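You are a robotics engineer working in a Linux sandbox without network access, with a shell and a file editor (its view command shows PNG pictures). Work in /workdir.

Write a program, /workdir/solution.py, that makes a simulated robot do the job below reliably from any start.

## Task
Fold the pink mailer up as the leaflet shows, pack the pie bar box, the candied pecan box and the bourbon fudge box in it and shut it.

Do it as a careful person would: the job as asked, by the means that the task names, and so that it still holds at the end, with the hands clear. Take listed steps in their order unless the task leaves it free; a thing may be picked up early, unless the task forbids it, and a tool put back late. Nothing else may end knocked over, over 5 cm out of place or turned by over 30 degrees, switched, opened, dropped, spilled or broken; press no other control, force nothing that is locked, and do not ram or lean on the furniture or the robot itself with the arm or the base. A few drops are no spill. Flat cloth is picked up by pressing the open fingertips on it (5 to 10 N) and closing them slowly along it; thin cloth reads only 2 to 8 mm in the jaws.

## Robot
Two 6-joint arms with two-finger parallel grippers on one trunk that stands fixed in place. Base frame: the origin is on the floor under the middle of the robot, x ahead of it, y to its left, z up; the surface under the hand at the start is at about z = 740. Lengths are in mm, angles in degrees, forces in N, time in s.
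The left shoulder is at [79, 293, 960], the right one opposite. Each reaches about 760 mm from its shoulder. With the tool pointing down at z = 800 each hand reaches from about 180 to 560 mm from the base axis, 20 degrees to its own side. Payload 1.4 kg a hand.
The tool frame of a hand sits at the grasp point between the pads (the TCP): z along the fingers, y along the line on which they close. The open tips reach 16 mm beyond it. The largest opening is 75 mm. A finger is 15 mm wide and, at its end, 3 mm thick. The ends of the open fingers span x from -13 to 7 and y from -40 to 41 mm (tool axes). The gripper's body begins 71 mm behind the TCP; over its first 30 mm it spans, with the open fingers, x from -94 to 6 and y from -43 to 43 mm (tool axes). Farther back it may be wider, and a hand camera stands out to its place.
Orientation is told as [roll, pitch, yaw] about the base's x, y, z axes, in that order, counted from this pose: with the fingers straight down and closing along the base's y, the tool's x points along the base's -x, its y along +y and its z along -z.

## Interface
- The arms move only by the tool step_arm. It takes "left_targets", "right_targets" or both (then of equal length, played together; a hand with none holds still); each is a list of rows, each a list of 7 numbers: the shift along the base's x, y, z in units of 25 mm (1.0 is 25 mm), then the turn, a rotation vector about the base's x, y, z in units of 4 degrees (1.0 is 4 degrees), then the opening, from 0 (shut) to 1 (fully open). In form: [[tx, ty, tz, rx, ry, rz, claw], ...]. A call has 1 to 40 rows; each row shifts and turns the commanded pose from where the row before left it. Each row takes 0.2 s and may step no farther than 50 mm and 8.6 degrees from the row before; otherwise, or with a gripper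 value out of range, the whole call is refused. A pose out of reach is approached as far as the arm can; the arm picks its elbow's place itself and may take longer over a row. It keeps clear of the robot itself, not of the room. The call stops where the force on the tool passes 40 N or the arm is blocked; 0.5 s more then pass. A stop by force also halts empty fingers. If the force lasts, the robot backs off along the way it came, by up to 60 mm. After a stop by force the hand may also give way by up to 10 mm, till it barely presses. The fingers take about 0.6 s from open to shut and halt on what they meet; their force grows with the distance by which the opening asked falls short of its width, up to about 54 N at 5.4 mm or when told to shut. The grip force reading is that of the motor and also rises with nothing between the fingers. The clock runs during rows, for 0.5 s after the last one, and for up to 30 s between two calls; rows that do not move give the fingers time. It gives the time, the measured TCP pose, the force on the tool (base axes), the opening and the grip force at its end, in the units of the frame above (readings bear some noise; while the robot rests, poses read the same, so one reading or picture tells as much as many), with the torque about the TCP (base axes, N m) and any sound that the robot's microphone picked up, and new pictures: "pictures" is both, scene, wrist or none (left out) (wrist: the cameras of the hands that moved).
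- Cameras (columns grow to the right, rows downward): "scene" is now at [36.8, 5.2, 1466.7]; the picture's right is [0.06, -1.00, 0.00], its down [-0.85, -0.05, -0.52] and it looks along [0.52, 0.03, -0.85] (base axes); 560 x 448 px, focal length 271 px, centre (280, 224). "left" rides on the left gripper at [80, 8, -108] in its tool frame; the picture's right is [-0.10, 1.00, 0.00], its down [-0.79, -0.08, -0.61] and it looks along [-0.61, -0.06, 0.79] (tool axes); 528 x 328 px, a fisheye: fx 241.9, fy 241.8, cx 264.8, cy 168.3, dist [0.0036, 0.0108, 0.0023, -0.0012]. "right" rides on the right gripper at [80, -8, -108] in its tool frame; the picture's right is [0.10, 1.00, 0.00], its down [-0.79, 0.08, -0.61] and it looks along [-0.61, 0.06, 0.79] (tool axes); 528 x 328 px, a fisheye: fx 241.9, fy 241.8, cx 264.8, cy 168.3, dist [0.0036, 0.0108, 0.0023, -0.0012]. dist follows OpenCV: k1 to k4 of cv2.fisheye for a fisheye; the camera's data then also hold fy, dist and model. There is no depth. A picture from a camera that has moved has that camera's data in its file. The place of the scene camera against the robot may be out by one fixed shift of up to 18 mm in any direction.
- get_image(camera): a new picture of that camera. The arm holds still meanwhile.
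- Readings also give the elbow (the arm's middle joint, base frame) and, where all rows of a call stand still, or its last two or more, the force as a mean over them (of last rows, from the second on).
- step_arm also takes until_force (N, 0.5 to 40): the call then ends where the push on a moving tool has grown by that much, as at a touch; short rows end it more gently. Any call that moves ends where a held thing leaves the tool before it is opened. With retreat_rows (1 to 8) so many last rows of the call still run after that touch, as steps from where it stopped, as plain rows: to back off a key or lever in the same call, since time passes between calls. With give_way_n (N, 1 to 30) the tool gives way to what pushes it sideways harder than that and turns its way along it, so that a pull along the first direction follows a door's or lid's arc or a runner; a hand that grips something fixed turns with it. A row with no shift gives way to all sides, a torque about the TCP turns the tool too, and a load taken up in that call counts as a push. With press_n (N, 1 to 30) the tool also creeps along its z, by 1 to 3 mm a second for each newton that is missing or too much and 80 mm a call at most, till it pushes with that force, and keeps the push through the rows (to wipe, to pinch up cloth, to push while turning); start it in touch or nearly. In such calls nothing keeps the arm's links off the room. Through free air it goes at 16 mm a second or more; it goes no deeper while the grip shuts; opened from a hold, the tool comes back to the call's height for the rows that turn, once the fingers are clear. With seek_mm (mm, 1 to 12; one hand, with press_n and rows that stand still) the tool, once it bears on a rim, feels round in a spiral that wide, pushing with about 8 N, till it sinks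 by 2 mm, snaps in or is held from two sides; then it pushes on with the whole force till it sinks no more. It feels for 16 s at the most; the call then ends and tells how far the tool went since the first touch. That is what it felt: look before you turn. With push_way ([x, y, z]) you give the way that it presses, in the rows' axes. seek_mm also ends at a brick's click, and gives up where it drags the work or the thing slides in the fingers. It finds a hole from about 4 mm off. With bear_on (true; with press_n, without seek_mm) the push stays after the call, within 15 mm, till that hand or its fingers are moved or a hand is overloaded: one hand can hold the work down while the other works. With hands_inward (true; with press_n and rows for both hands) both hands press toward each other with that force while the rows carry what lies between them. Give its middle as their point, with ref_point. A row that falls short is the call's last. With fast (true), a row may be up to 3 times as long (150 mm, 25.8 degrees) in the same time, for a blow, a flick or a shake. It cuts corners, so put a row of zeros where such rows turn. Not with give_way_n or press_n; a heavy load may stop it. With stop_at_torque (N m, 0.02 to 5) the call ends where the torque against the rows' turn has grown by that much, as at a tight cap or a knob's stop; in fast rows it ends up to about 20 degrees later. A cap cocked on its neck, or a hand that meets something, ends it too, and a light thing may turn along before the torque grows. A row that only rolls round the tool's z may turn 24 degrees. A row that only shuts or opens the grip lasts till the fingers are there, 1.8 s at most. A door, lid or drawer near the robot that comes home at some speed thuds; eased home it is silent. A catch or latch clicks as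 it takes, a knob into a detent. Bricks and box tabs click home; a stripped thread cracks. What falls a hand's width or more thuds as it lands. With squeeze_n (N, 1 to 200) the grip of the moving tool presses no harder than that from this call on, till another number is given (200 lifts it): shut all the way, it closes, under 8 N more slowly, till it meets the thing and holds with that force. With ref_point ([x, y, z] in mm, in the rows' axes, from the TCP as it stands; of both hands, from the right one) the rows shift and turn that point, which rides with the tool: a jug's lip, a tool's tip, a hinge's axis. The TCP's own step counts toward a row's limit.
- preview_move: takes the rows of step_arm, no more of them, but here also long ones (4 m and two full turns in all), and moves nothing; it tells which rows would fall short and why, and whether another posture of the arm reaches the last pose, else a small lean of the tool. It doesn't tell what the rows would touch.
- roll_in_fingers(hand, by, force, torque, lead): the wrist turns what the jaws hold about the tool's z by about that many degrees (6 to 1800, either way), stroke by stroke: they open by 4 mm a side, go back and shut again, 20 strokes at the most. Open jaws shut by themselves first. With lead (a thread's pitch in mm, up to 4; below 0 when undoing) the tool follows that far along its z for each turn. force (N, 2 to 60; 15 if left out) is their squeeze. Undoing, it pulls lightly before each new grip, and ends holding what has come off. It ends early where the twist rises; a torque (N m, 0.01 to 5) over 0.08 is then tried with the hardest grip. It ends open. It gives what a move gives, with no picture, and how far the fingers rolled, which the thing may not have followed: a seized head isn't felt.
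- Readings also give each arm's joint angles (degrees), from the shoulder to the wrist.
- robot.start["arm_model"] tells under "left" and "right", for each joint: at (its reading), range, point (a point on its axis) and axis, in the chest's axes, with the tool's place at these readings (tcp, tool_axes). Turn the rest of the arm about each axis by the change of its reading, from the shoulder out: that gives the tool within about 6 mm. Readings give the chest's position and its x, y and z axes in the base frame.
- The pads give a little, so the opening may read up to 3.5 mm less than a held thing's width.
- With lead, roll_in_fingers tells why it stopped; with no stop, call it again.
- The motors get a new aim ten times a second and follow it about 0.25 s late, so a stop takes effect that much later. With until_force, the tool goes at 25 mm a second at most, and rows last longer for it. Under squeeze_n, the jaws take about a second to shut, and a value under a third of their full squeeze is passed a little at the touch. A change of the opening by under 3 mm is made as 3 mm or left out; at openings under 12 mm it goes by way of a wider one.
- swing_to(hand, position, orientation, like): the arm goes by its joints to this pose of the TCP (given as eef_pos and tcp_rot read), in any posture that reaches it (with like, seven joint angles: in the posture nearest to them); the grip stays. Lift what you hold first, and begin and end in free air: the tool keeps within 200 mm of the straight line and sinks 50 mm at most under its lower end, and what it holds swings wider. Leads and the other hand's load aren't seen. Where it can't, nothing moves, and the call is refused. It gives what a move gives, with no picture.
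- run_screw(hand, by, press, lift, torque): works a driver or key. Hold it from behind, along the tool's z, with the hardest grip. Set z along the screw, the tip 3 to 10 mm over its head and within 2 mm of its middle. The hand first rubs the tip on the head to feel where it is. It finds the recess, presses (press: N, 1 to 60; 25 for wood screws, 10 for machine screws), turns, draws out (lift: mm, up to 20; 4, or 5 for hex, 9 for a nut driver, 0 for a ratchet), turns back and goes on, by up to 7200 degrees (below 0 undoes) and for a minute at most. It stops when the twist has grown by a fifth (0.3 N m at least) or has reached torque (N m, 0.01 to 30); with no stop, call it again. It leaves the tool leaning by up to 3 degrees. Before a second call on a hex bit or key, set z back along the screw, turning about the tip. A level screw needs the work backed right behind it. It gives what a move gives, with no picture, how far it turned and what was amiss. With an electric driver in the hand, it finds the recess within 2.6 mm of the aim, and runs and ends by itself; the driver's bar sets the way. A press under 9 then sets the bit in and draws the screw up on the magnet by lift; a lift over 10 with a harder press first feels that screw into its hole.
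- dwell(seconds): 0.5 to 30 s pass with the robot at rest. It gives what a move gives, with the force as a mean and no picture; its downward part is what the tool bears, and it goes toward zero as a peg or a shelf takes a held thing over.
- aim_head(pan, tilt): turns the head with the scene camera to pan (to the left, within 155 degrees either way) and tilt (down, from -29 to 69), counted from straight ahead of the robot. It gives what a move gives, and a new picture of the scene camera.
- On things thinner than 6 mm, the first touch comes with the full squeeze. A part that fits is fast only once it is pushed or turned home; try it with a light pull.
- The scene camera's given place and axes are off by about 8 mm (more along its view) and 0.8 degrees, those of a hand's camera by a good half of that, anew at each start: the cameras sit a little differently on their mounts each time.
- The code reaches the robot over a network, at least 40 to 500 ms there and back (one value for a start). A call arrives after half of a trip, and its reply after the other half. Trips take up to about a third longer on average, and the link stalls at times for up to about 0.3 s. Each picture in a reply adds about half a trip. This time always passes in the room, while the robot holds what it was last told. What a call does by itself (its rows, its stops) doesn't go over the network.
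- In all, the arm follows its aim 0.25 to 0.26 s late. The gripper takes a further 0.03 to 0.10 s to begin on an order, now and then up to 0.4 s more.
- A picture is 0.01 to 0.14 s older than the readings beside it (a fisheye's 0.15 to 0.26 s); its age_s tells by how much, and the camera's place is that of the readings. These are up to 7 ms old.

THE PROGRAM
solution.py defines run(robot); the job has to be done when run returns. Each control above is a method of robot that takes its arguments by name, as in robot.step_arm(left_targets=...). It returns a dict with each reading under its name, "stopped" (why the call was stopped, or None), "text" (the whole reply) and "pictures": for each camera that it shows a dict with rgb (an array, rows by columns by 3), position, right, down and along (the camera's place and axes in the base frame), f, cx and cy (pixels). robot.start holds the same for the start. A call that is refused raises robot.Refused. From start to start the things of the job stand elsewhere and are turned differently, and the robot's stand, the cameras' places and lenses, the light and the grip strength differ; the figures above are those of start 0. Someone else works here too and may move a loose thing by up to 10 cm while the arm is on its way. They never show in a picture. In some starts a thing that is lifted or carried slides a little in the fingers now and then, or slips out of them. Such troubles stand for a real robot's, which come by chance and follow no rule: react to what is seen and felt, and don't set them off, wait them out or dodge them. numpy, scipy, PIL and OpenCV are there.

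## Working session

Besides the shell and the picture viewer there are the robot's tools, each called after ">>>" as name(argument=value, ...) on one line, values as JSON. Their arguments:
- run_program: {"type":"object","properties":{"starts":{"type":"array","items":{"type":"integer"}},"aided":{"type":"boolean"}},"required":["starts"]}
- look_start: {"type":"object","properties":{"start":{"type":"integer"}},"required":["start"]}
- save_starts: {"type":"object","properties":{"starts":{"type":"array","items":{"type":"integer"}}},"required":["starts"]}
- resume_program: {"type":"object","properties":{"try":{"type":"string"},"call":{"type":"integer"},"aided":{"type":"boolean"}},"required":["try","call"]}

Start 0 reads:
time_s: 0.0
left_eef_pos: [352.2, 181.5, 952.8]
left_tcp_rot: [0.1, -0.5, -0.4]
left_ft_force: [-0.2, -0.6, 0.8]
left_ft_torque: [-0.01, 0.02, 0.01]
left_width: 75.0
left_gripper_force: 0.1
left_joint angles: [19.5, 18.3, 0.0, 89.3, 71.9, 90.2, 19.2]
left_elbow: [157.0, 264.9, 1211.2]
right_eef_pos: [326.3, -75.5, 953.2]
right_tcp_rot: [0.0, -0.4, 0.2]
right_ft_force: [0.5, 0.3, -0.6]
right_ft_torque: [0.02, 0.0, -0.01]
right_width: 75.0
right_gripper_force: 0.0
right_joint angles: [36.0, 24.6, 0.0, 80.6, 74.5, 90.2, 35.8]
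right_elbow: [165.0, -224.1, 1200.0]
chest position: [0.0, 0.1, 959.9]
chest axes: [[1.0, -0.0004, 0.0], [0.0004, 1.0, 0.0], [0.0, 0.0, 1.0]]
head pan, tilt: [3.6, 58.7]
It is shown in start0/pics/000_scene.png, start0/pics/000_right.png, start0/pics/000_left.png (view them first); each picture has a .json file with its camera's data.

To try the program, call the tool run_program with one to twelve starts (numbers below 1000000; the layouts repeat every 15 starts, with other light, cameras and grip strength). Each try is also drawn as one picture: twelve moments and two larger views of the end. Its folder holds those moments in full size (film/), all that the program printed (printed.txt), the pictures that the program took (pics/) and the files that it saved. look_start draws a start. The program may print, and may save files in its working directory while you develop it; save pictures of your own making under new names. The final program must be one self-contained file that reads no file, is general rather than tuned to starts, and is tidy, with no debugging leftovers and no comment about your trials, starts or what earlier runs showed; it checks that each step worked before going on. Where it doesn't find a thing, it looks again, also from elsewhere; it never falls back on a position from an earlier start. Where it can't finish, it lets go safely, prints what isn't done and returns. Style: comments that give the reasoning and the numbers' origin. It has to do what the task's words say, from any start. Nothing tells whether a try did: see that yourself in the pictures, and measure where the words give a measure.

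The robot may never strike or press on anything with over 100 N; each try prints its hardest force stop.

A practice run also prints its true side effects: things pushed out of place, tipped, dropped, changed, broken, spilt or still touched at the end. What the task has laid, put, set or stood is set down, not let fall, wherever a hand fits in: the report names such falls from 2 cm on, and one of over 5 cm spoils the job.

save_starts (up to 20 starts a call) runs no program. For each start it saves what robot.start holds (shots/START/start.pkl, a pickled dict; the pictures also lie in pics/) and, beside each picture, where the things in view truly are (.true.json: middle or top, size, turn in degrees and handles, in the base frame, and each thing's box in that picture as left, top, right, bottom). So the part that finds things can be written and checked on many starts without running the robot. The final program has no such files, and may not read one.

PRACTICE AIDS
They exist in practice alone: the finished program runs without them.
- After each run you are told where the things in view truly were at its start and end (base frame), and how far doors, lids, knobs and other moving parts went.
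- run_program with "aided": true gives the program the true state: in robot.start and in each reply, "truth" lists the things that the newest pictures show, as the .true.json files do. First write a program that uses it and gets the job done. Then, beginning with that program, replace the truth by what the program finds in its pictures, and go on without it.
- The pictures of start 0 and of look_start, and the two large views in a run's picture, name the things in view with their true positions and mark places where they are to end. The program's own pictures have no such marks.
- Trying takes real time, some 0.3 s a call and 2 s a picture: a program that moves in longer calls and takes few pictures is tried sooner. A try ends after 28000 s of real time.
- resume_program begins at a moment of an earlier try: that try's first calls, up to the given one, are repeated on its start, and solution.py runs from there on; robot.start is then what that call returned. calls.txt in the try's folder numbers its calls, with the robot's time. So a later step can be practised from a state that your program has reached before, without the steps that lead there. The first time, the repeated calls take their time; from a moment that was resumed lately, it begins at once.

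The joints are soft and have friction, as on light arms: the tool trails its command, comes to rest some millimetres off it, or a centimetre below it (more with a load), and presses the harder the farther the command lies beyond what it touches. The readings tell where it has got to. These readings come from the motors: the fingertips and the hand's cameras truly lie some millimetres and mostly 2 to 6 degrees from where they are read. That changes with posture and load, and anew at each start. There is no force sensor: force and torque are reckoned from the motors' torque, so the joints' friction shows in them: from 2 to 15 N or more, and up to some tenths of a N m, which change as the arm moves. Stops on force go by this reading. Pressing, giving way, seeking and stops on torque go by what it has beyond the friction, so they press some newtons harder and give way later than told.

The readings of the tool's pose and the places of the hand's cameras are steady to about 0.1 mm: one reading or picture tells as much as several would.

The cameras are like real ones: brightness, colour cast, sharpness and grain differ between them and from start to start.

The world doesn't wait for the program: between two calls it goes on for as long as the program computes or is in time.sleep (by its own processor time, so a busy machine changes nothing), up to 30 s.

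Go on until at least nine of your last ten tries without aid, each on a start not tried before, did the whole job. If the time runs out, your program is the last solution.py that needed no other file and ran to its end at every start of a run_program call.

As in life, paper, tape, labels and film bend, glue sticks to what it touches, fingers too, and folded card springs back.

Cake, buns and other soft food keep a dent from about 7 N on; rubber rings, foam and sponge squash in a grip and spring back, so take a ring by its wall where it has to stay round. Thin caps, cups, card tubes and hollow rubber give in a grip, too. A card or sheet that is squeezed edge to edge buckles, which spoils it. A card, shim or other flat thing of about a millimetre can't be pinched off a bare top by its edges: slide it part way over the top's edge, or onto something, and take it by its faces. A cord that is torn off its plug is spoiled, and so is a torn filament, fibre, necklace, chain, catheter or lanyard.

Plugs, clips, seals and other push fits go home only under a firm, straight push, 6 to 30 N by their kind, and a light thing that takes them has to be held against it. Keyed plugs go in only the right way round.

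```bash
cd /workdir; ls -laR . | head -50; cat start0/pics/*.json; nproc; free -g; python3 -c "import cv2, scipy, numpy; print(cv2.__version__, scipy.__version__, numpy.__version__)"; pip list 2>/dev/null
```

```text
.:
total 16
drwxr-xr-x  4 agent agent 4096 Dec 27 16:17 .
drwxr-xr-x 22 root  root  4096 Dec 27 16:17 ..
drwxr-xr-x  2 agent agent 4096 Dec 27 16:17 pics
drwxr-xr-x  3 agent agent 4096 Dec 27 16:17 start0

./pics:
total 8
drwxr-xr-x 2 agent agent 4096 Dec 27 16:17 .
drwxr-xr-x 4 agent agent 4096 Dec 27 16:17 ..

./start0:
total 12
drwxr-xr-x 3 agent agent 4096 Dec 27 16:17 .
drwxr-xr-x 4 agent agent 4096 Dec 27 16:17 ..
drwxr-xr-x 2 agent agent 4096 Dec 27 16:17 pics

./start0/pics:
total 888
drwxr-xr-x 2 agent agent   4096 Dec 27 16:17 .
drwxr-xr-x 3 agent agent   4096 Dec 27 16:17 ..
-rw-r--r-- 1 agent agent    272 Jan  1  1970 000_left.json
-rw-r--r-- 1 agent agent 269666 Jan  1  1970 000_left.png
-rw-r--r-- 1 agent agent    271 Jan  1  1970 000_right.json
-rw-r--r-- 1 agent agent 280412 Jan  1  1970 000_right.png
-rw-r--r-- 1 agent agent    192 Jan  1  1970 000_scene.json
-rw-r--r-- 1 agent agent 335015 Jan  1  1970 000_scene.png
{"position": [271.9, 188.7, 1060.9], "right": [0.1041, 0.9945, 0.0036], "down": [0.7814, -0.084, 0.6184], "along": [0.6153, -0.0616, -0.7859], "f": 241.9, "cx": 264.8, "cy": 168.3, "fy": 241.8, "dist": [0.0036, 0.0108, 0.0023, -0.0012], "model": "fisheye", "age_s": 0.165}{"position": [246.2, -83.2, 1059.3], "right": [-0.1008, 0.995, 0.0015], "down": [0.7829, 0.0784, 0.6172], "along": [0.6139, 0.0633, -0.7868], "f": 241.9, "cx": 264.8, "cy": 168.3, "fy": 241.8, "dist": [0.0036, 0.0108, 0.0023, -0.0012], "model": "fisheye", "age_s": 0.186}{"position": [36.8, 5.2, 1466.7], "right": [0.0625, -0.998, 0.0], "down": [-0.8526, -0.0534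, -0.5199], "along": [0.5189, 0.0325, -0.8542], "f": 270.8, "cx": 280.0, "cy": 224.0, "age_s": 0.026}2
               total        used        free      shared  buff/cache   available
Mem:               3           0           3           0           0           3
Swap:              0           0           0
4.12.0 1.16.1 2.3.5
```

View /workdir/start0/pics/000_scene.png

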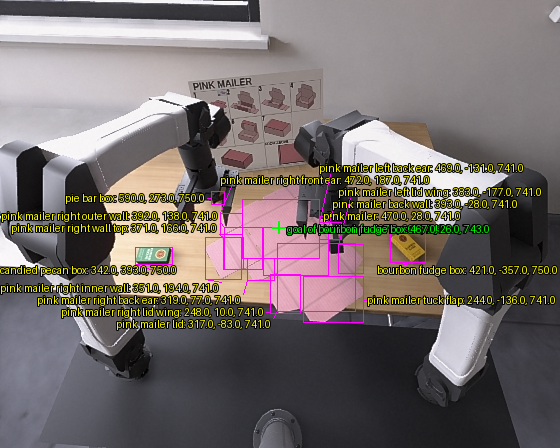

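View /workdir/start0/pics/000_right.png

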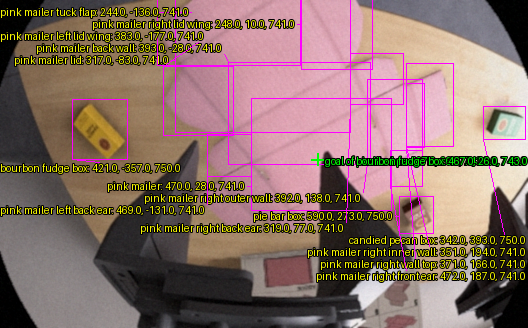

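View /workdir/start0/pics/000_left.png

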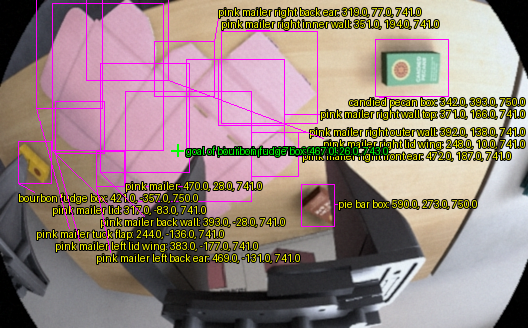

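>>> save_starts(starts=[0,1,2,3,4,5,6,7,8,9,10,11,12,13,14])

```text
shots/0: start.pkl, pics/000_scene.true.json, pics/000_right.true.json, pics/000_left.true.json
shots/1: start.pkl, pics/000_scene.true.json, pics/000_right.true.json, pics/000_left.true.json
shots/2: start.pkl, pics/000_scene.true.json, pics/000_right.true.json, pics/000_left.true.json
shots/3: start.pkl, pics/000_scene.true.json, pics/000_right.true.json, pics/000_left.true.json
shots/4: start.pkl, pics/000_scene.true.json, pics/000_right.true.json, pics/000_left.true.json
shots/5: start.pkl, pics/000_scene.true.json, pics/000_right.true.json, pics/000_left.true.json
shots/6: start.pkl, pics/000_scene.true.json, pics/000_right.true.json, pics/000_left.true.json
shots/7: start.pkl, pics/000_scene.true.json, pics/000_right.true.json, pics/000_left.true.json
shots/8: start.pkl, pics/000_scene.true.json, pics/000_right.true.json, pics/000_left.true.json
shots/9: start.pkl, pics/000_scene.true.json, pics/000_right.true.json, pics/000_left.true.json
shots/10: start.pkl, pics/000_scene.true.json, pics/000_right.true.json, pics/000_left.true.json
shots/11: start.pkl, pics/000_scene.true.json, pics/000_right.true.json, pics/000_left.true.json
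shots/12: start.pkl, pics/000_scene.true.json, pics/000_right.true.json, pics/000_left.true.json
shots/13: start.pkl, pics/000_scene.true.json, pics/000_right.true.json, pics/000_left.true.json
shots/14: start.pkl, pics/000_scene.true.json, pics/000_right.true.json, pics/000_left.true.json
```

```bash
cd /workdir; ls -R shots/0; cat shots/0/pics/000_scene.true.json; python3 -c "
import pickle
d=pickle.load(open('shots/0/start.pkl','rb'))
for k,v in d.items():
    if k=='pictures':
        for c,p in v.items(): print(c,{a:(b if a!='rgb' else b.shape) for a,b in p.items()})
    else: print(k,v)
"
```

```text
shots/0:
pics
start.pkl

shots/0/pics:
000_left.json
000_left.png
000_left.true.json
000_right.json
000_right.png
000_right.true.json
000_scene.json
000_scene.png
000_scene.true.json
{"time_s": 0.0, "things": [{"name": "pink mailer", "centre": [470.0, 28.0, 741.0], "size": [206.0, 128.0, 3.0], "yaw": 126.0, "tilt": 0, "foot_top_z": [740.0, 743.0], "box": [242, 199, 319, 258]}, {"name": "pie bar box", "centre": [590.0, 273.0, 750.0], "size": [46.0, 90.0, 20.0], "yaw": -43.0, "tilt": 0, "foot_top_z": [740.0, 760.0], "box": [211, 191, 224, 204]}, {"name": "pink mailer inside", "top": [467.0, 26.0, 743.0], "size": [162.0, 101.0], "yaw": 126.0}, {"name": "candied pecan box", "centre": [342.0, 393.0, 750.0], "size": [46.0, 90.0, 20.0], "yaw": -176.0, "tilt": 0, "foot_top_z": [740.0, 760.0], "box": [135, 247, 172, 264]}, {"name": "bourbon fudge box", "centre": [421.0, -357.0, 750.0], "size": [46.0, 90.0, 20.0], "yaw": -54.0, "tilt": 0, "foot_top_z": [740.0, 760.0], "box": [390, 230, 425, 262]}, {"name": "pink mailer lid", "centre": [317.0, -83.0, 741.0], "moves": "turns", "axis": [-0.58, 0.81, 0.0], "pivot": [367.0, -46.0, 741.0], "now": 0.0, "shut_open": [90.0, 0.0], "box":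 [277, 243, 355, 311]}, {"name": "pink mailer right inner wall", "centre": [351.0, 194.0, 741.0], "handles": [[338.0, 213.0, 741.0]], "moves": "turns", "axis": [0.81, 0.58, 0.0], "pivot": [369.0, 168.0, 741.0], "now": 0.0, "shut_open": [90.0, 0.0], "box": [205, 237, 241, 279]}, {"name": "pink mailer right wall top", "centre": [371.0, 166.0, 741.0], "moves": "turns", "axis": [0.81, 0.58, 0.0], "pivot": [373.0, 163.0, 741.0], "now": 0.0, "shut_open": [90.0, 0.0], "box": [223, 237, 243, 269]}, {"name": "pink mailer right outer wall", "centre": [392.0, 138.0, 741.0], "moves": "turns", "axis": [0.81, 0.58, 0.0], "pivot": [410.0, 112.0, 741.0], "now": 0.0, "shut_open": [90.0, 0.0], "box": [224, 227, 262, 269]}, {"name": "pink mailer back wall", "centre": [393.0, -28.0, 741.0], "moves": "turns", "axis": [-0.58, 0.81, 0.0], "pivot": [419.0, -9.0, 741.0], "now": -0.0, "shut_open": [90.0, 0.0], "box": [263, 227, 328, 275]}, {"name": "pink mailer tuck flap", "centre": [244.0, -136.0, 741.0], "handles": [[227.0, -147.0, 741.0]], "moves": "turns", "axis": [-0.58, 0.81, 0.0], "pivot": [266.0, -119.0, 741.0], "now": -0.0, "shut_open": [90.0, 0.0], "box": [303, 276, 363, 322]}, {"name": "pink mailer left lid wing", "centre": [383.0, -177.0, 741.0], "handles": [[385.0, -203.0, 741.0]], "moves": "turns", "axis": [-0.81, -0.58, 0.0], "pivot": [372.0, -156.0, 741.0], "now": 0.0, "shut_open": [90.0, 0.0], "box": [338, 244, 363, 273]}, {"name": "pink mailer right back ear", "centre": [319.0, 77.0, 741.0], "handles": [[308.0, 99.0, 741.0]], "moves": "turns", "axis": [0.81, 0.58, 0.0], "pivot": [334.0, 53.0, 741.0], "now": 0.0, "shut_open": [90.0, 0.0], "box": [247, 258, 274, 280]}, {"name": "pink mailer right lid wing", "centre": [248.0, 10.0, 741.0], "handles": [[224.0, 21.0, 741.0]], "moves":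 "turns", "axis": [0.81, 0.58, 0.0], "pivot": [264.0, -7.0, 741.0], "now": 0.0, "shut_open": [90.0, 0.0], "box": [270, 274, 300, 313]}, {"name": "pink mailer right front ear", "centre": [472.0, 187.0, 741.0], "handles": [[455.0, 204.0, 741.0]], "moves": "turns", "axis": [0.81, 0.58, 0.0], "pivot": [490.0, 165.0, 741.0], "now": -0.0, "shut_open": [90.0, 0.0], "box": [220, 213, 242, 234]}, {"name": "pink mailer left back ear", "centre": [469.0, -131.0, 741.0], "handles": [[486.0, -148.0, 741.0]], "moves": "turns", "axis": [-0.81, -0.58, 0.0], "pivot": [451.0, -109.0, 741.0], "now": 0.0, "shut_open": [90.0, 0.0], "box": [319, 222, 341, 239]}]}stopped None
text time_s: 0.0
left_eef_pos: [352.2, 181.5, 952.8]
left_tcp_rot: [0.1, -0.5, -0.4]
left_ft_force: [-0.2, -0.6, 0.8]
left_ft_torque: [-0.01, 0.02, 0.01]
left_width: 75.0
left_gripper_force: 0.1
left_joint angles: [19.5, 18.3, 0.0, 89.3, 71.9, 90.2, 19.2]
left_elbow: [157.0, 264.9, 1211.2]
right_eef_pos: [326.3, -75.5, 953.2]
right_tcp_rot: [0.0, -0.4, 0.2]
right_ft_force: [0.5, 0.3, -0.6]
right_ft_torque: [0.02, 0.0, -0.01]
right_width: 75.0
right_gripper_force: 0.0
right_joint angles: [36.0, 24.6, 0.0, 80.6, 74.5, 90.2, 35.8]
right_elbow: [165.0, -224.1, 1200.0]
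chest position: [0.0, 0.1, 959.9]
chest axes: [[1.0, -0.0004, 0.0], [0.0004, 1.0, 0.0], [0.0, 0.0, 1.0]]
head pan, tilt: [3.6, 58.7]
time_s 0.0
left_eef_pos [352.2, 181.5, 952.8]
left_tcp_rot [0.1, -0.5, -0.4]
left_ft_force [-0.2, -0.6, 0.8]
left_ft_torque [-0.01, 0.02, 0.01]
left_width 75.0
left_gripper_force 0.1
left_joint angles [19.5, 18.3, 0.0, 89.3, 71.9, 90.2, 19.2]
left_elbow [157.0, 264.9, 1211.2]
right_eef_pos [326.3, -75.5, 953.2]
right_tcp_rot [0.0, -0.4, 0.2]
right_ft_force [0.5, 0.3, -0.6]
right_ft_torque [0.02, 0.0, -0.01]
right_width 75.0
right_gripper_force 0.0
right_joint angles [36.0, 24.6, 0.0, 80.6, 74.5, 90.2, 35.8]
right_elbow [165.0, -224.1, 1200.0]
chest position [0.0, 0.1, 959.9]
chest axes [[1.0, -0.0004, 0.0], [0.0004, 1.0, 0.0], [0.0, 0.0, 1.0]]
head pan, tilt [3.6, 58.7]
scene {'position': array([  36.8,    5.2, 1466.7]), 'right': array([ 0.0625, -0.998 ,  0.    ]), 'down': array([-0.8526, -0.0534, -0.5199]), 'along': array([ 0.5189,  0.0325, -0.8542]), 'f': 270.8, 'cx': 280.0, 'cy': 224.0, 'age_s': 0.026, 'rgb': (448, 560, 3)}
right {'position': array([ 246.2,  -83.2, 1059.3]), 'right': array([-0.1008,  0.995 ,  0.0015]), 'down': array([0.7829, 0.0784, 0.6172]), 'along': array([ 0.6139,  0.0633, -0.7868]), 'f': 241.9, 'cx': 264.8, 'cy': 168.3, 'fy': 241.8, 'dist': array([ 0.0036,  0.0108,  0.0023, -0.0012]), 'model': 'fisheye', 'age_s': 0.186, 'rgb': (328, 528, 3)}
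left {'position': array([ 271.9,  188.7, 1060.9]), 'right': array([0.1041, 0.9945, 0.0036]), 'down': array([ 0.7814, -0.084 ,  0.6184]), 'along': array([ 0.6153, -0.0616, -0.7859]), 'f': 241.9, 'cx': 264.8, 'cy': 168.3, 'fy': 241.8, 'dist': array([ 0.0036,  0.0108,  0.0023, -0.0012]), 'model': 'fisheye', 'age_s': 0.165, 'rgb': (328, 528, 3)}
arm_model {'left': {'at': [19.54, 18.35, 0.0, 89.33, 71.92, 90.21, 19.21], 'range': [[-148.0, 173.0], [-88.0, 118.0], [0.0, 0.0], [2.0, 175.0], [-88.0, 88.0], [2.0, 178.0], [-118.0, 118.0]], 'point': [[60.0, 300.0, -40.9], [78.8, 293.3, 0.0], [78.8, 293.3, 0.0], [157.1, 265.5, 250.6], [394.3, 181.3, 233.4], [432.0, 168.0, 159.7], [395.1, 181.2, 124.1]], 'axis': [[0.0, 0.0, -1.0], [0.3345, 0.9424, 0.0], [0.0, 0.0, 0.0], [0.3345, 0.9424, 0.0], [0.3345, 0.9424, 0.0], [0.9424, -0.3345, 0.0071], [-0.0079, -0.0011, 1.0]], 'slides': [False, False, False, False, False, False, False], 'tcp': [352.1, 181.6, -7.3], 'tool_axes': [[-1.0, 0.0057, -0.0079], [0.0057, 1.0, 0.0011], [0.0079, 0.0011, -1.0]]}, 'right': {'at': [36.0, 24.63, 0.0, 80.58, 74.49, 90.19, 35.76], 'range': [[-148.0, 173.0], [-88.0, 118.0], [0.0, 0.0], [2.0, 175.0], [-88.0, 88.0], [2.0, 178.0], [-118.0, 118.0]], 'point': [[60.0, -300.0, -40.9], [76.2, -288.2, 0.0], [76.2, -288.2, 0.0], [165.2, -223.6, 240.0], [369.2, -75.3, 233.6], [401.4, -51.9, 159.9], [369.7, -75.1, 124.3]], 'axis': [[0.0, 0.0, 1.0], [-0.5878, 0.809, 0.0], [0.0, 0.0, 0.0], [-0.5878, 0.809, 0.0], [-0.5878, 0.809, 0.0], [-0.809, -0.5878, -0.0054], [0.0063, 0.0005, -1.0]], 'slides': [False, False, False, False, False, False, False], 'tcp': [326.5, -75.2, -6.9], 'tool_axes': [[-1.0, -0.0043, -0.0063], [-0.0043, 1.0, 0.0005], [0.0063, 0.0005, -1.0]]}}
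```

```bash
cd /workdir; mkdir -p tmp; python3 -c "
import cv2, numpy as np
ims=[cv2.imread(f'shots/{i}/pics/000_scene.png') for i in range(15)]
for k in range(2):
    sub=ims[k*8:k*8+8]
    while len(sub)<9: sub.append(np.zeros_like(ims[0]))
    m=np.vstack([np.hstack(sub[r*3:r*3+3]) for r in range(3)])
    cv2.imwrite(f'tmp/m{k}.png',m)
cv2.imwrite('tmp/a.png',cv2.resize(ims[0][50:340,130:440],None,fx=4,fy=4,interpolation=cv2.INTER_CUBIC))
"
```

```text
(no output)
```

View /workdir/tmp/m0.png

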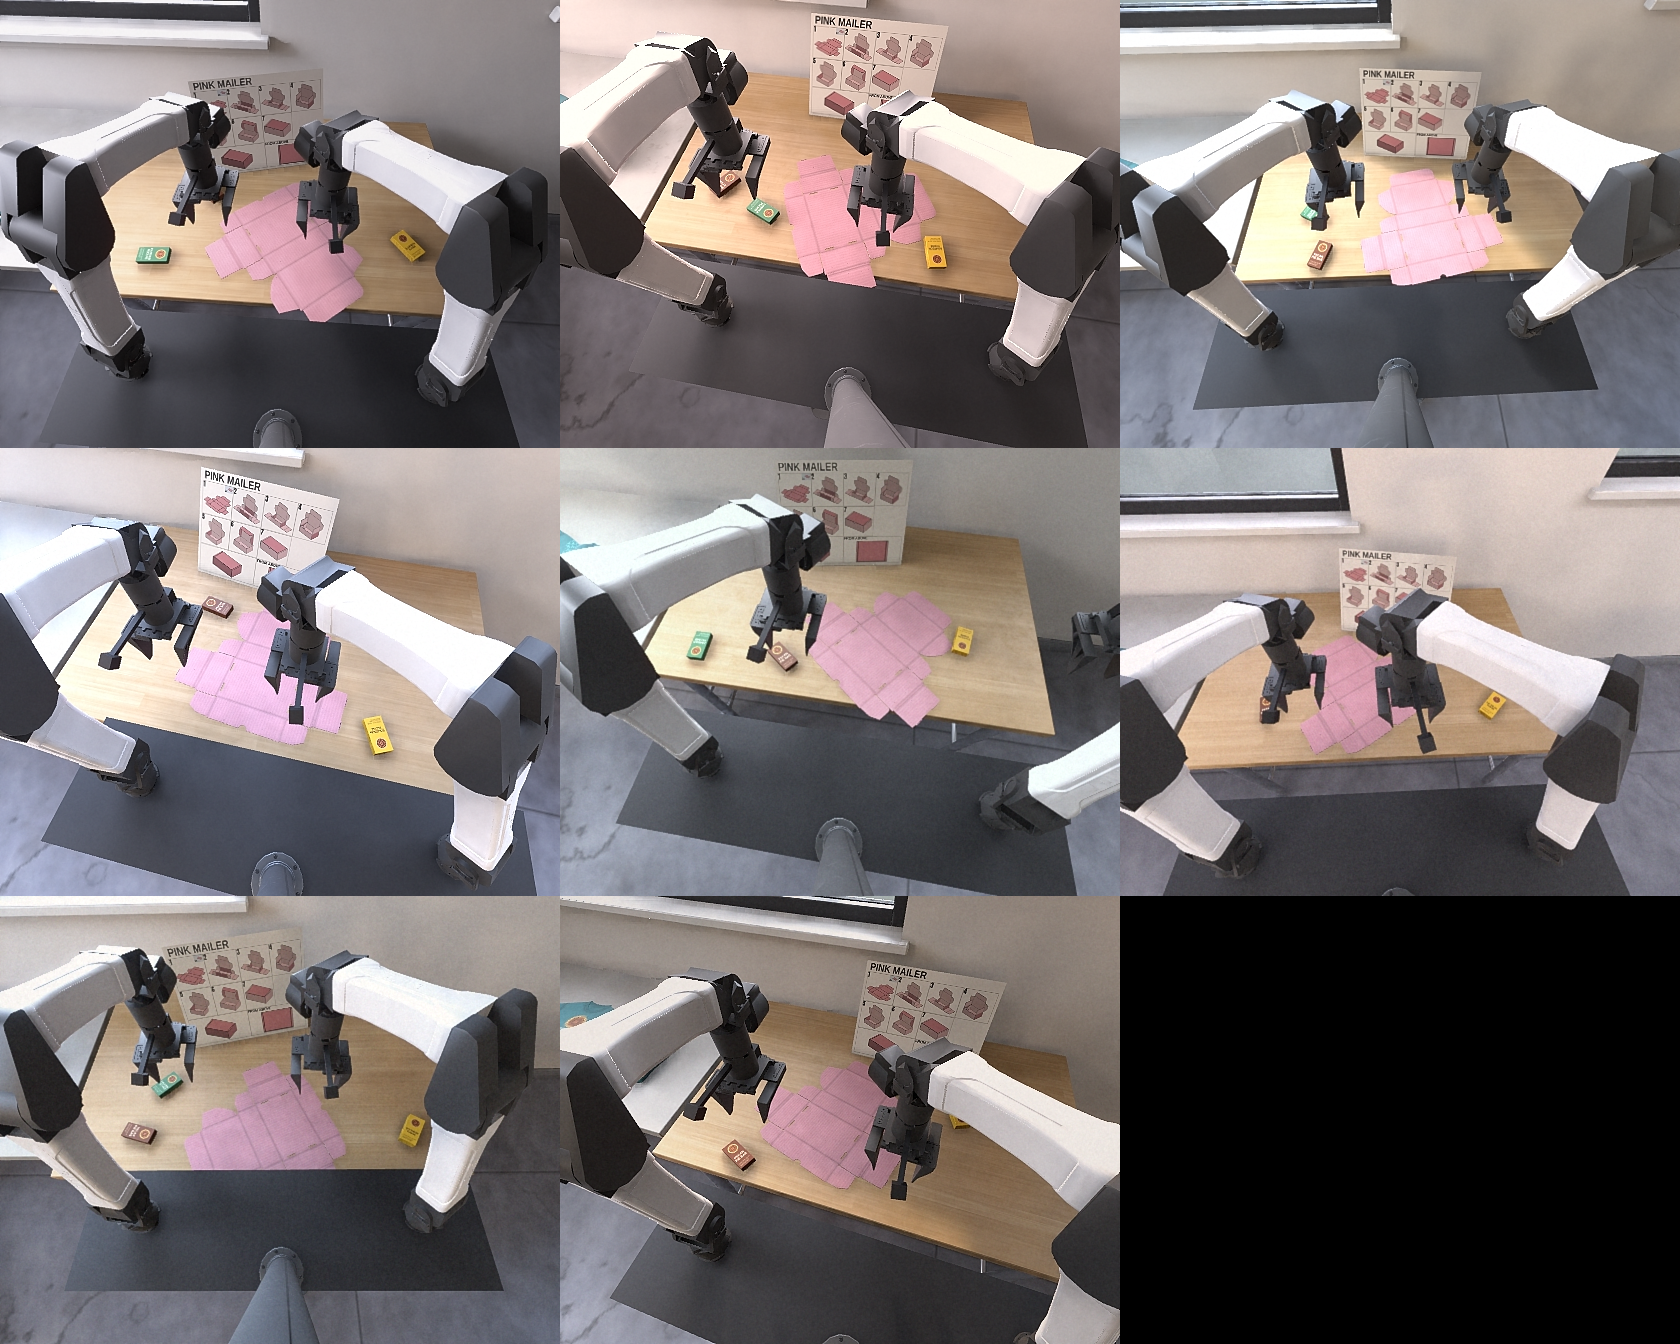

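View /workdir/tmp/m1.png

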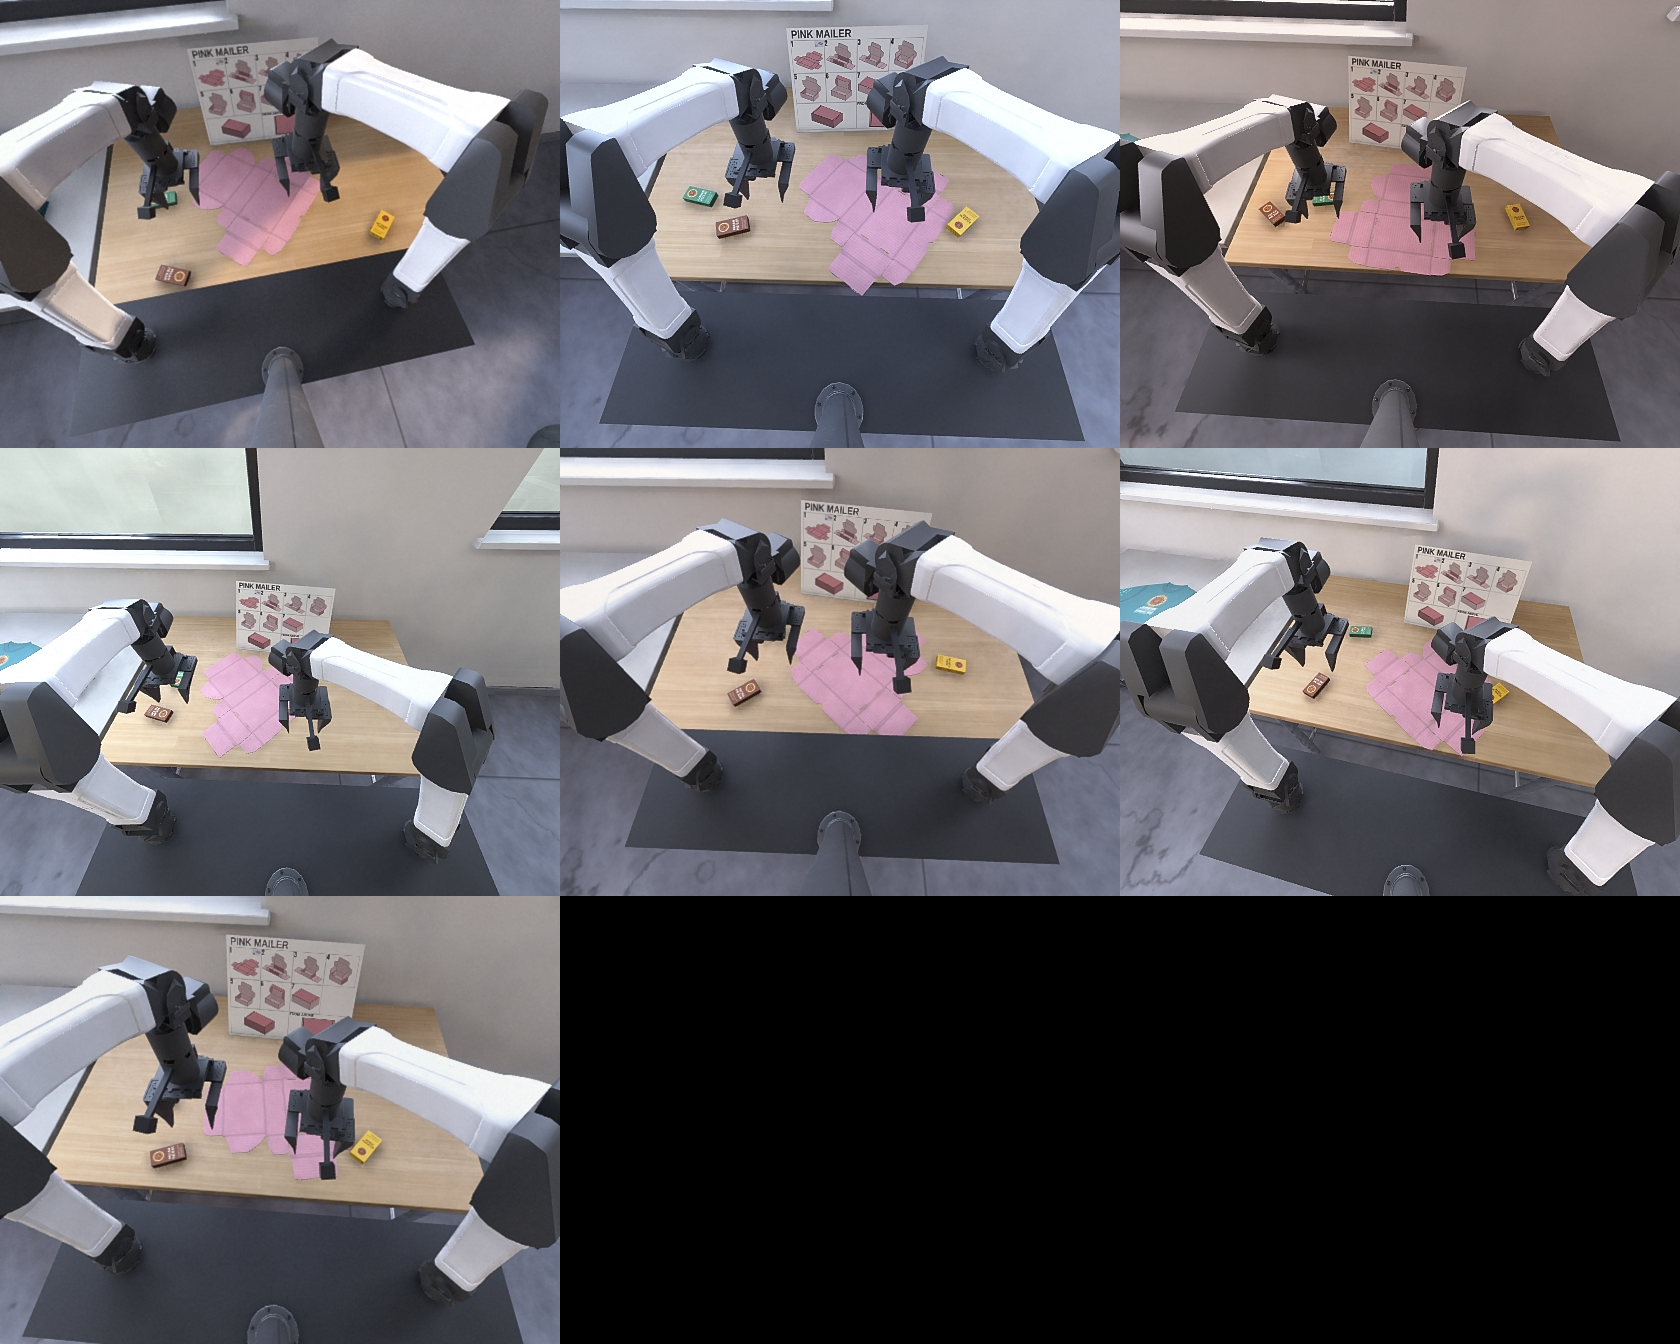

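View /workdir/tmp/a.png

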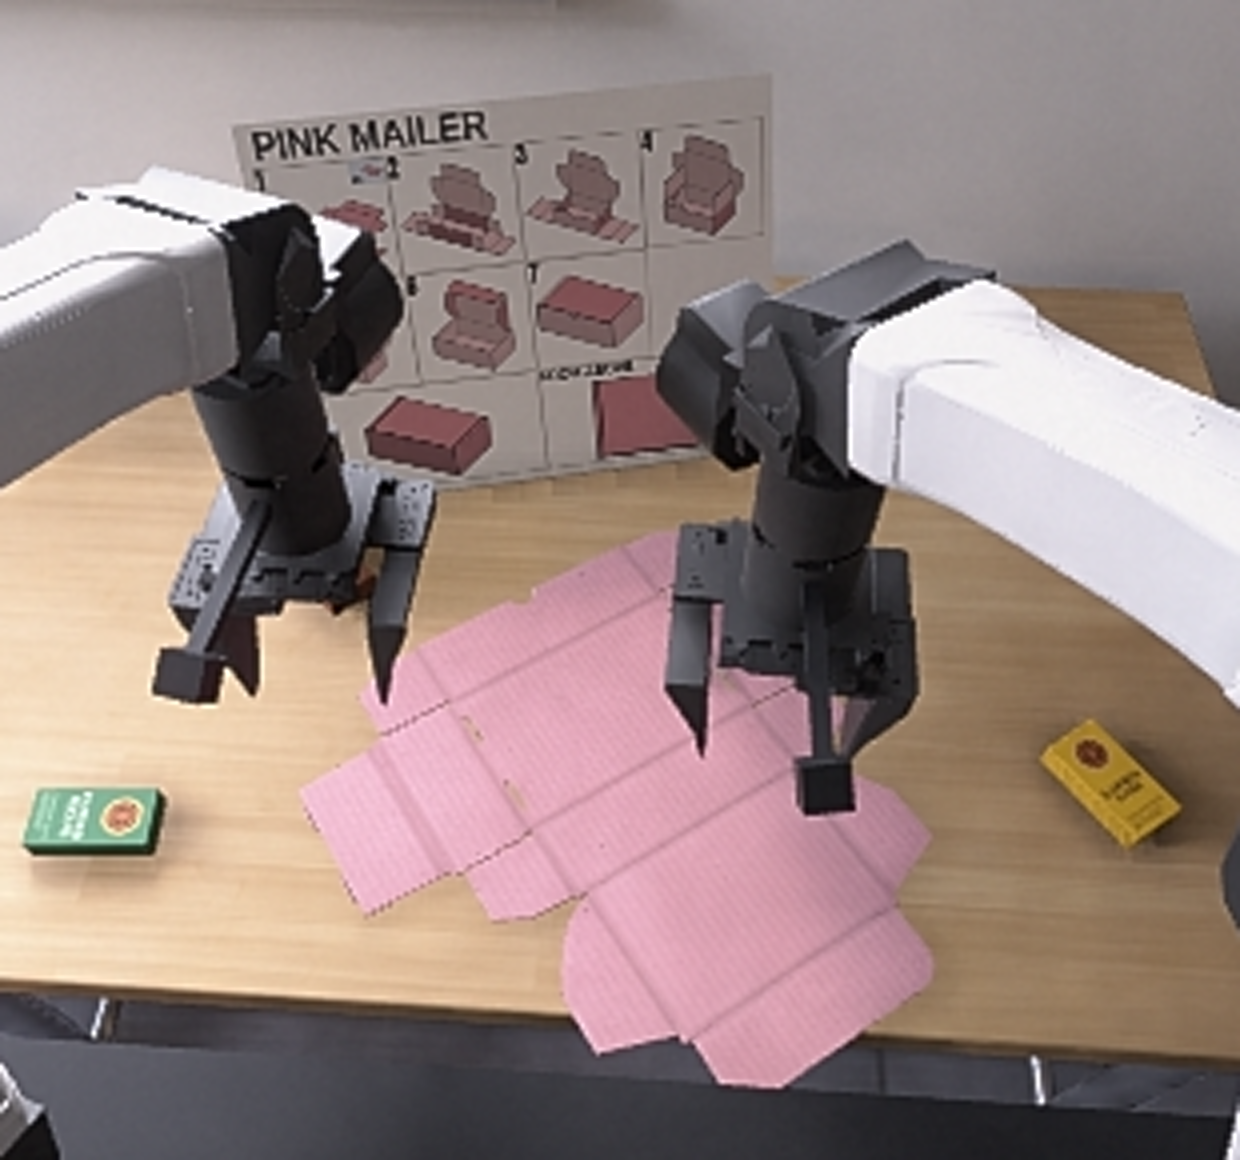

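```bash
cd /workdir; cat > tmp/geo.py <<'E'
import json, numpy as np, pickle, collections
acc=collections.defaultdict(list)
for i in range(15):
    T={}
    for c in ['scene','left','right']:
        for t in json.load(open(f'shots/{i}/pics/000_{c}.true.json'))['things']: T[t['name']]=t
    m=T['pink mailer']; 
    s=pickle.load(open(f'shots/{i}/start.pkl','rb'))
    print(i,'mailer',m['centre'],m['size'],m['yaw'],'|',[(n.split()[0],T[n]['centre'][:2],T[n]['size'],T[n]['yaw']) for n in T if n.endswith('box')], s['chest position'], s['head pan, tilt'], s['pictures']['scene']['position'], s['pictures']['scene']['f'])
    a=np.radians(m['yaw']); R=np.array([[np.cos(a),np.sin(a),0],[-np.sin(a),np.cos(a),0],[0,0,1]])
    for n,t in T.items():
        if 'pivot' in t:
            acc[n].append(np.concatenate([R@(np.array(t['centre'])-m['centre']),R@(np.array(t['pivot'])-m['centre']),R@np.array(t['axis']), R@(np.array(t['handles'][0])-m['centre']) if 'handles' in t else np.zeros(3),t['shut_open'],[t['now']]]))
        elif 'top' in t: acc[n].append(np.concatenate([R@(np.array(t['top'])-m['centre']),t['size']]))
        elif not n.endswith('box') and n!='pink mailer': print(t)
np.set_printoptions(precision=1,suppress=True,linewidth=200)
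for n,v in acc.items(): print(n.ljust(32),len(v),np.mean(v,0),'sd',np.std(v,0).max().round(1))
E
python3 tmp/geo.py
```

```text
0 mailer [470.0, 28.0, 741.0] [206.0, 128.0, 3.0] 126.0 | [('pie', [590.0, 273.0], [46.0, 90.0, 20.0], -43.0), ('candied', [342.0, 393.0], [46.0, 90.0, 20.0], -176.0), ('bourbon', [421.0, -357.0], [46.0, 90.0, 20.0], -54.0)] [0.0, 0.1, 959.9] [3.6, 58.7] [  36.8    5.2 1466.7] 270.8
1 mailer [386.0, 111.0, 741.0] [206.0, 128.0, 3.0] -154.0 | [('pie', [444.0, 466.0], [46.0, 90.0, 20.0], -123.0), ('candied', [369.0, 318.0], [46.0, 90.0, 20.0], 156.0), ('bourbon', [318.0, -193.0], [46.0, 90.0, 20.0], 99.0)] [0.2, 0.1, 960.2] [10.0, 63.1] [  28.8   13.2 1460.7] 273.8
2 mailer [334.0, -128.0, 741.0] [206.0, 128.0, 3.0] -79.0 | [('pie', [298.0, 241.0], [46.0, 90.0, 20.0], -110.0), ('candied', [446.0, 277.0], [46.0, 90.0, 20.0], 151.0), ('bourbon', [596.0, -369.0], [46.0, 90.0, 20.0], 130.0)] [0.0, 0.0, 960.1] [-2.5, 62.0] [  31.7   -3.4 1462.2] 237.7
3 mailer [358.0, 141.0, 741.0] [206.0, 128.0, 3.0] -97.0 | [('pie', [598.0, 341.0], [46.0, 90.0, 20.0], -14.0), ('candied', [505.0, 542.0], [46.0, 90.0, 20.0], -119.0), ('bourbon', [289.0, -182.0], [46.0, 90.0, 20.0], 113.0)] [-0.2, -0.2, 959.7] [12.9, 61.5] [  30.5   17.5 1462.8] 288.9
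4 mailer [428.0, -13.0, 741.0] [206.0, 128.0, 3.0] -130.0 | [('pie', [386.0, 239.0], [46.0, 90.0, 20.0], -38.0), ('candied', [382.0, 495.0], [46.0, 90.0, 20.0], 92.0), ('bourbon', [528.0, -297.0], [46.0, 90.0, 20.0], 78.0)] [-0.1, -0.0, 960.2] [9.1, 64.3] [  26.9   11.7 1459. ] 268.6
5 mailer [470.0, 65.0, 741.0] [206.0, 128.0, 3.0] -56.0 | [('pie', [444.0, 399.0], [46.0, 90.0, 20.0], -75.0), ('candied', [618.0, 373.0], [46.0, 90.0, 20.0], 65.0), ('bourbon', [423.0, -327.0], [46.0, 90.0, 20.0], -136.0)] [-0.0, 0.0, 959.8] [-2.7, 54.7] [  42.8   -4.3 1472.9] 247.4
6 mailer [335.0, -20.0, 741.0] [206.0, 128.0, 3.0] 25.0 | [('pie', [303.0, 427.0], [46.0, 90.0, 20.0], 164.0), ('candied', [474.0, 373.0], [46.0, 90.0, 20.0], -135.0), ('bourbon', [305.0, -387.0], [46.0, 90.0, 20.0], -121.0)] [0.1, -0.1, 960.1] [-0.1, 65.4] [ 2.6100e+01 -1.0000e-01  1.4577e+03] 254.3
7 mailer [439.0, 204.0, 741.0] [206.0, 128.0, 3.0] -107.0 | [('pie', [289.0, 406.0], [46.0, 90.0, 20.0], -24.0), ('candied', [604.0, 510.0], [46.0, 90.0, 20.0], -102.0), ('bourbon', [612.0, -178.0], [46.0, 90.0, 20.0], 111.0)] [0.1, 0.2, 960.1] [17.3, 55.6] [  37.6   26.1 1471.4] 276.6
8 mailer [437.0, -52.0, 741.0] [206.0, 128.0, 3.0] -42.0 | [('pie', [237.0, 274.0], [46.0, 90.0, 20.0], 157.0), ('candied', [506.0, 309.0], [46.0, 90.0, 20.0], 3.0), ('bourbon', [277.0, -392.0], [46.0, 90.0, 20.0], -134.0)] [0.1, 0.1, 960.1] [-11.1, 65.7] [  24.1  -13.8 1457.3] 235.1
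9 mailer [412.0, -146.0, 741.0] [206.0, 128.0, 3.0] -37.0 | [('pie', [375.0, 321.0], [46.0, 90.0, 20.0], 17.0), ('candied', [476.0, 441.0], [46.0, 90.0, 20.0], -13.0), ('bourbon', [409.0, -345.0], [46.0, 90.0, 20.0], 44.0)] [-0.1, 0.1, 960.0] [1.5, 62.2] [  31.4    2.  1461.9] 276.0
10 mailer [403.0, 2.0, 741.0] [206.0, 128.0, 3.0] -95.0 | [('pie', [452.0, 451.0], [46.0, 90.0, 20.0], -39.0), ('candied', [526.0, 282.0], [46.0, 90.0, 20.0], -170.0), ('bourbon', [488.0, -385.0], [46.0, 90.0, 20.0], -78.0)] [0.1, -0.2, 960.0] [3.6, 60.3] [  34.3    5.  1464.4] 248.2
11 mailer [459.0, 104.0, 741.0] [206.0, 128.0, 3.0] -45.0 | [('pie', [402.0, 491.0], [46.0, 90.0, 20.0], 166.0), ('candied', [571.0, 464.0], [46.0, 90.0, 20.0], 81.0), ('bourbon', [499.0, -405.0], [46.0, 90.0, 20.0], 1.0)] [0.1, -0.2, 959.9] [2.0, 52.1] [  46.5    3.2 1476.9] 212.2
12 mailer [363.0, -15.0, 741.0] [206.0, 128.0, 3.0] -134.0 | [('pie', [307.0, 307.0], [46.0, 90.0, 20.0], -144.0), ('candied', [537.0, 256.0], [46.0, 90.0, 20.0], 6.0), ('bourbon', [426.0, -349.0], [46.0, 90.0, 20.0], 167.0)] [-0.1, -0.0, 960.1] [1.3, 63.0] [  29.9    1.7 1460.7] 248.2
13 mailer [452.0, 54.0, 741.0] [206.0, 128.0, 3.0] -124.0 | [('pie', [409.0, 417.0], [46.0, 90.0, 20.0], 73.0), ('candied', [692.0, 342.0], [46.0, 90.0, 20.0], 9.0), ('bourbon', [503.0, -201.0], [46.0, 90.0, 20.0], 48.0)] [-0.0, 0.1, 960.0] [13.4, 55.8] [  38.9   20.2 1471. ] 238.8
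14 mailer [513.0, -51.0, 741.0] [206.0, 128.0, 3.0] 9.0 | [('pie', [312.0, 320.0], [46.0, 90.0, 20.0], 22.0), ('candied', [496.0, 393.0], [46.0, 90.0, 20.0], -5.0), ('bourbon', [378.0, -222.0], [46.0, 90.0, 20.0], 52.0)] [0.1, -0.1, 959.8] [3.6, 60.4] [  34.     5.1 1464.3] 279.8
pink mailer inside               15 [  0.2   4.    2.  162.  101. ] sd 0.4
pink mailer lid                  7 [  0.5 189.2   0.    0.4 127.    0.    1.   -0.    0.    0.    0.    0.   90.    0.    0. ] sd 0.8
pink mailer right inner wall     9 [204.1  -0.3   0.  173.   -0.1   0.   -0.   -1.    0.  227.2  -0.6   0.   90.    0.    0. ] sd 1.4
pink mailer right wall top       10 [169.8  -0.3   0.  166.   -0.3   0.   -0.   -1.    0.    0.    0.    0.   90.    0.    0. ] sd 1.1
pink mailer right outer wall     12 [135.   -0.3   0.  103.3  -0.3   0.   -0.   -1.    0.    0.    0.    0.   90.    0.    0. ] sd 0.9
pink mailer back wall            13 [ 0.3 95.6  0.   0.2 63.8  0.   1.  -0.   0.   0.   0.   0.  90.   0.   0. ] sd 0.6
pink mailer tuck flap            6 [  0.6 279.6   0.    0.5 251.3   0.    1.   -0.    0.    1.  299.6   0.   90.    0.    0. ] sd 1.3
pink mailer left lid wing        6 [-115.1  190.5    0.   -91.7  187.3    0.     0.     1.     0.  -137.7  203.9    0.    90.     0.     0. ] sd 0.7
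pink mailer right back ear       9 [128.7  94.2   0.   99.9  96.1   0.   -0.   -1.    0.  152.1  90.2   0.   90.    0.    0. ] sd 1.1
pink mailer right lid wing       6 [116.  190.6   0.   92.8 187.6   0.   -0.   -1.    0.  138.6 204.    0.   90.    0.    0. ] sd 1.0
pink mailer right front ear      13 [128.5 -94.5   0.   99.9 -96.2   0.   -0.   -1.    0.  152.  -90.5   0.   90.    0.    0. ] sd 1.1
pink mailer left back ear        10 [-128.4   94.2    0.   -99.6   96.2    0.     0.     1.     0.  -151.5   90.2    0.    90.     0.     0. ] sd 0.7
pink mailer front wall           14 [ -0.1 -95.3   0.    0.  -64.1   0.   -1.    0.    0.    0.    0.    0.   90.    0.    0. ] sd 0.7
pink mailer left front ear       13 [-128.4  -94.4    0.   -99.8  -96.3    0.     0.     1.     0.  -151.8  -90.3    0.    90.     0.     0. ] sd 0.8
pink mailer left inner wall      11 [-204.1   -0.1    0.  -173.    -0.2    0.     0.     1.     0.  -227.4   -0.3    0.    90.     0.     0. ] sd 1.3
pink mailer left wall top        13 [-169.7    0.     0.  -166.3   -0.1    0.     0.     1.     0.     0.     0.     0.    90.     0.     0. ] sd 1.0
pink mailer left outer wall      13 [-134.9   -0.     0.  -103.4   -0.     0.     0.     1.     0.     0.     0.     0.    90.     0.     0. ] sd 0.8
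```

```bash
mkdir -p /workdir/dev; cd /workdir; cat > dev/lib0.py <<'E'
import numpy as np, cv2, pickle
from scipy.spatial.transform import Rotation as Rot
np.set_printoptions(precision=1, suppress=True, linewidth=200)
R0 = np.diag([-1., 1., -1.])
def rpy(r, p, y): return Rot.from_euler('xyz', [r, p, y], degrees=True).as_matrix() @ R0
def torpy(R): return Rot.from_matrix(R @ R0).as_euler('xyz', degrees=True)
def rv(v): return Rot.from_rotvec(np.radians(v)).as_matrix()
def torv(R): return np.degrees(Rot.from_matrix(R).as_rotvec())
class Bot:
    def __init__(s, robot):
        s.robot = robot; s.r = robot.start; s.log=[]
        s.cmd = {h: [s.pos(h), s.rot(h), s.r[h + '_width'] / 75] for h in ('left', 'right')}
    def pos(s, h): return np.array(s.r[h + '_eef_pos'], float)
    def rot(s, h): return rpy(*s.r[h + '_tcp_rot'])
    def show(s, tag='', hands=('left', 'right')):
        for h in hands:
            print(f"{tag:10s} t={s.r['time_s']:.1f} {h[0]} p={s.pos(h)} err={s.pos(h)-s.cmd[h][0]} rerr={torv(s.rot(h)@s.cmd[h][1].T)} F={np.array(s.r[h+'_ft_force'])} w={s.r[h+'_width']} q={np.array(s.r[h+'_joint angles'])[[0,1,3,4,5,6]]} {s.r['stopped'] or ''}")
    def go(s, left=None, right=None, step=25, ang=6, hold=0, tag='', n=None, **kw):
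        tg = {h: t for h, t in (('left', left), ('right', right)) if t is not None}
        N = 1; d = {}
        for h, t in tg.items():
            p, R, g = [s.cmd[h][i] if (i >= len(t) or t[i] is None) else t[i] for i in range(3)]
            d[h] = (np.array(p, float) - s.cmd[h][0], torv(R @ s.cmd[h][1].T), g)
            N = max(N, int(np.ceil(np.linalg.norm(d[h][0]) / step)), int(np.ceil(np.linalg.norm(d[h][1]) / ang)))
            s.cmd[h] = [np.array(p, float), R, g]
        if n: N = n
        rows = {h: [list(map(float, np.r_[a / N / 25, b / N / 4, g]))] * N + [[0, 0, 0, 0, 0, 0, float(g)]] * hold for h, (a, b, g) in d.items()}
        for k in range(0, N + hold, 40):
            s.r = s.robot.step_arm(**{h + '_targets': v[k:k + 40] for h, v in rows.items()}, **kw)
            if s.r['stopped']: break
        s.show(tag, tg)
        s.log.append(s.r)
        return s.r
    def pic(s, cam):
        r = s.robot.get_image(camera=cam); s.log.append(r); return r
    def save(s): pickle.dump(s.log, open('log.pkl', 'wb'))
E
cat > dev/e1.py <<'E'
def run(robot):
    b = Bot(robot)
    b.go(left=([300, 400, 950],), right=([300, -400, 950],), pictures='both', tag='aside')
    print(b.r['text']); print(b.r.keys())
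    b.go(left=([300, 400, 950],), tag='zero')
    b.go(left=([300, 400, 950],), tag='zero')
    b.go(right=([560, -40, 960], rpy(0, -45, 0)), pictures='both', tag='leaf')
    b.go(right=([640, -10, 940], rpy(0, -55, 0)), pictures='both', tag='leaf')
    b.go(right=([640, 120, 940], rpy(0, -55, 0)), pictures='both', tag='leaf')
    b.go(right=([640, 120, 860], rpy(0, -55, 0)), pictures='both', tag='leaf')
    b.go(right=([640, -10, 860], rpy(0, -55, 0)), pictures='both', tag='leaf')
    b.go(right=([450, -10, 950], rpy(0, -20, 0)), tag='back')
    b.go(right=([450, 0, 860], rpy(0, 20, 0)), pictures='wrist', tag='down')
    b.go(right=([450, 100, 800], rpy(0, 20, 0)), pictures='wrist', tag='down')
    b.save()
E
cat dev/lib0.py dev/e1.py > solution.py
```

```text
(no output)
```

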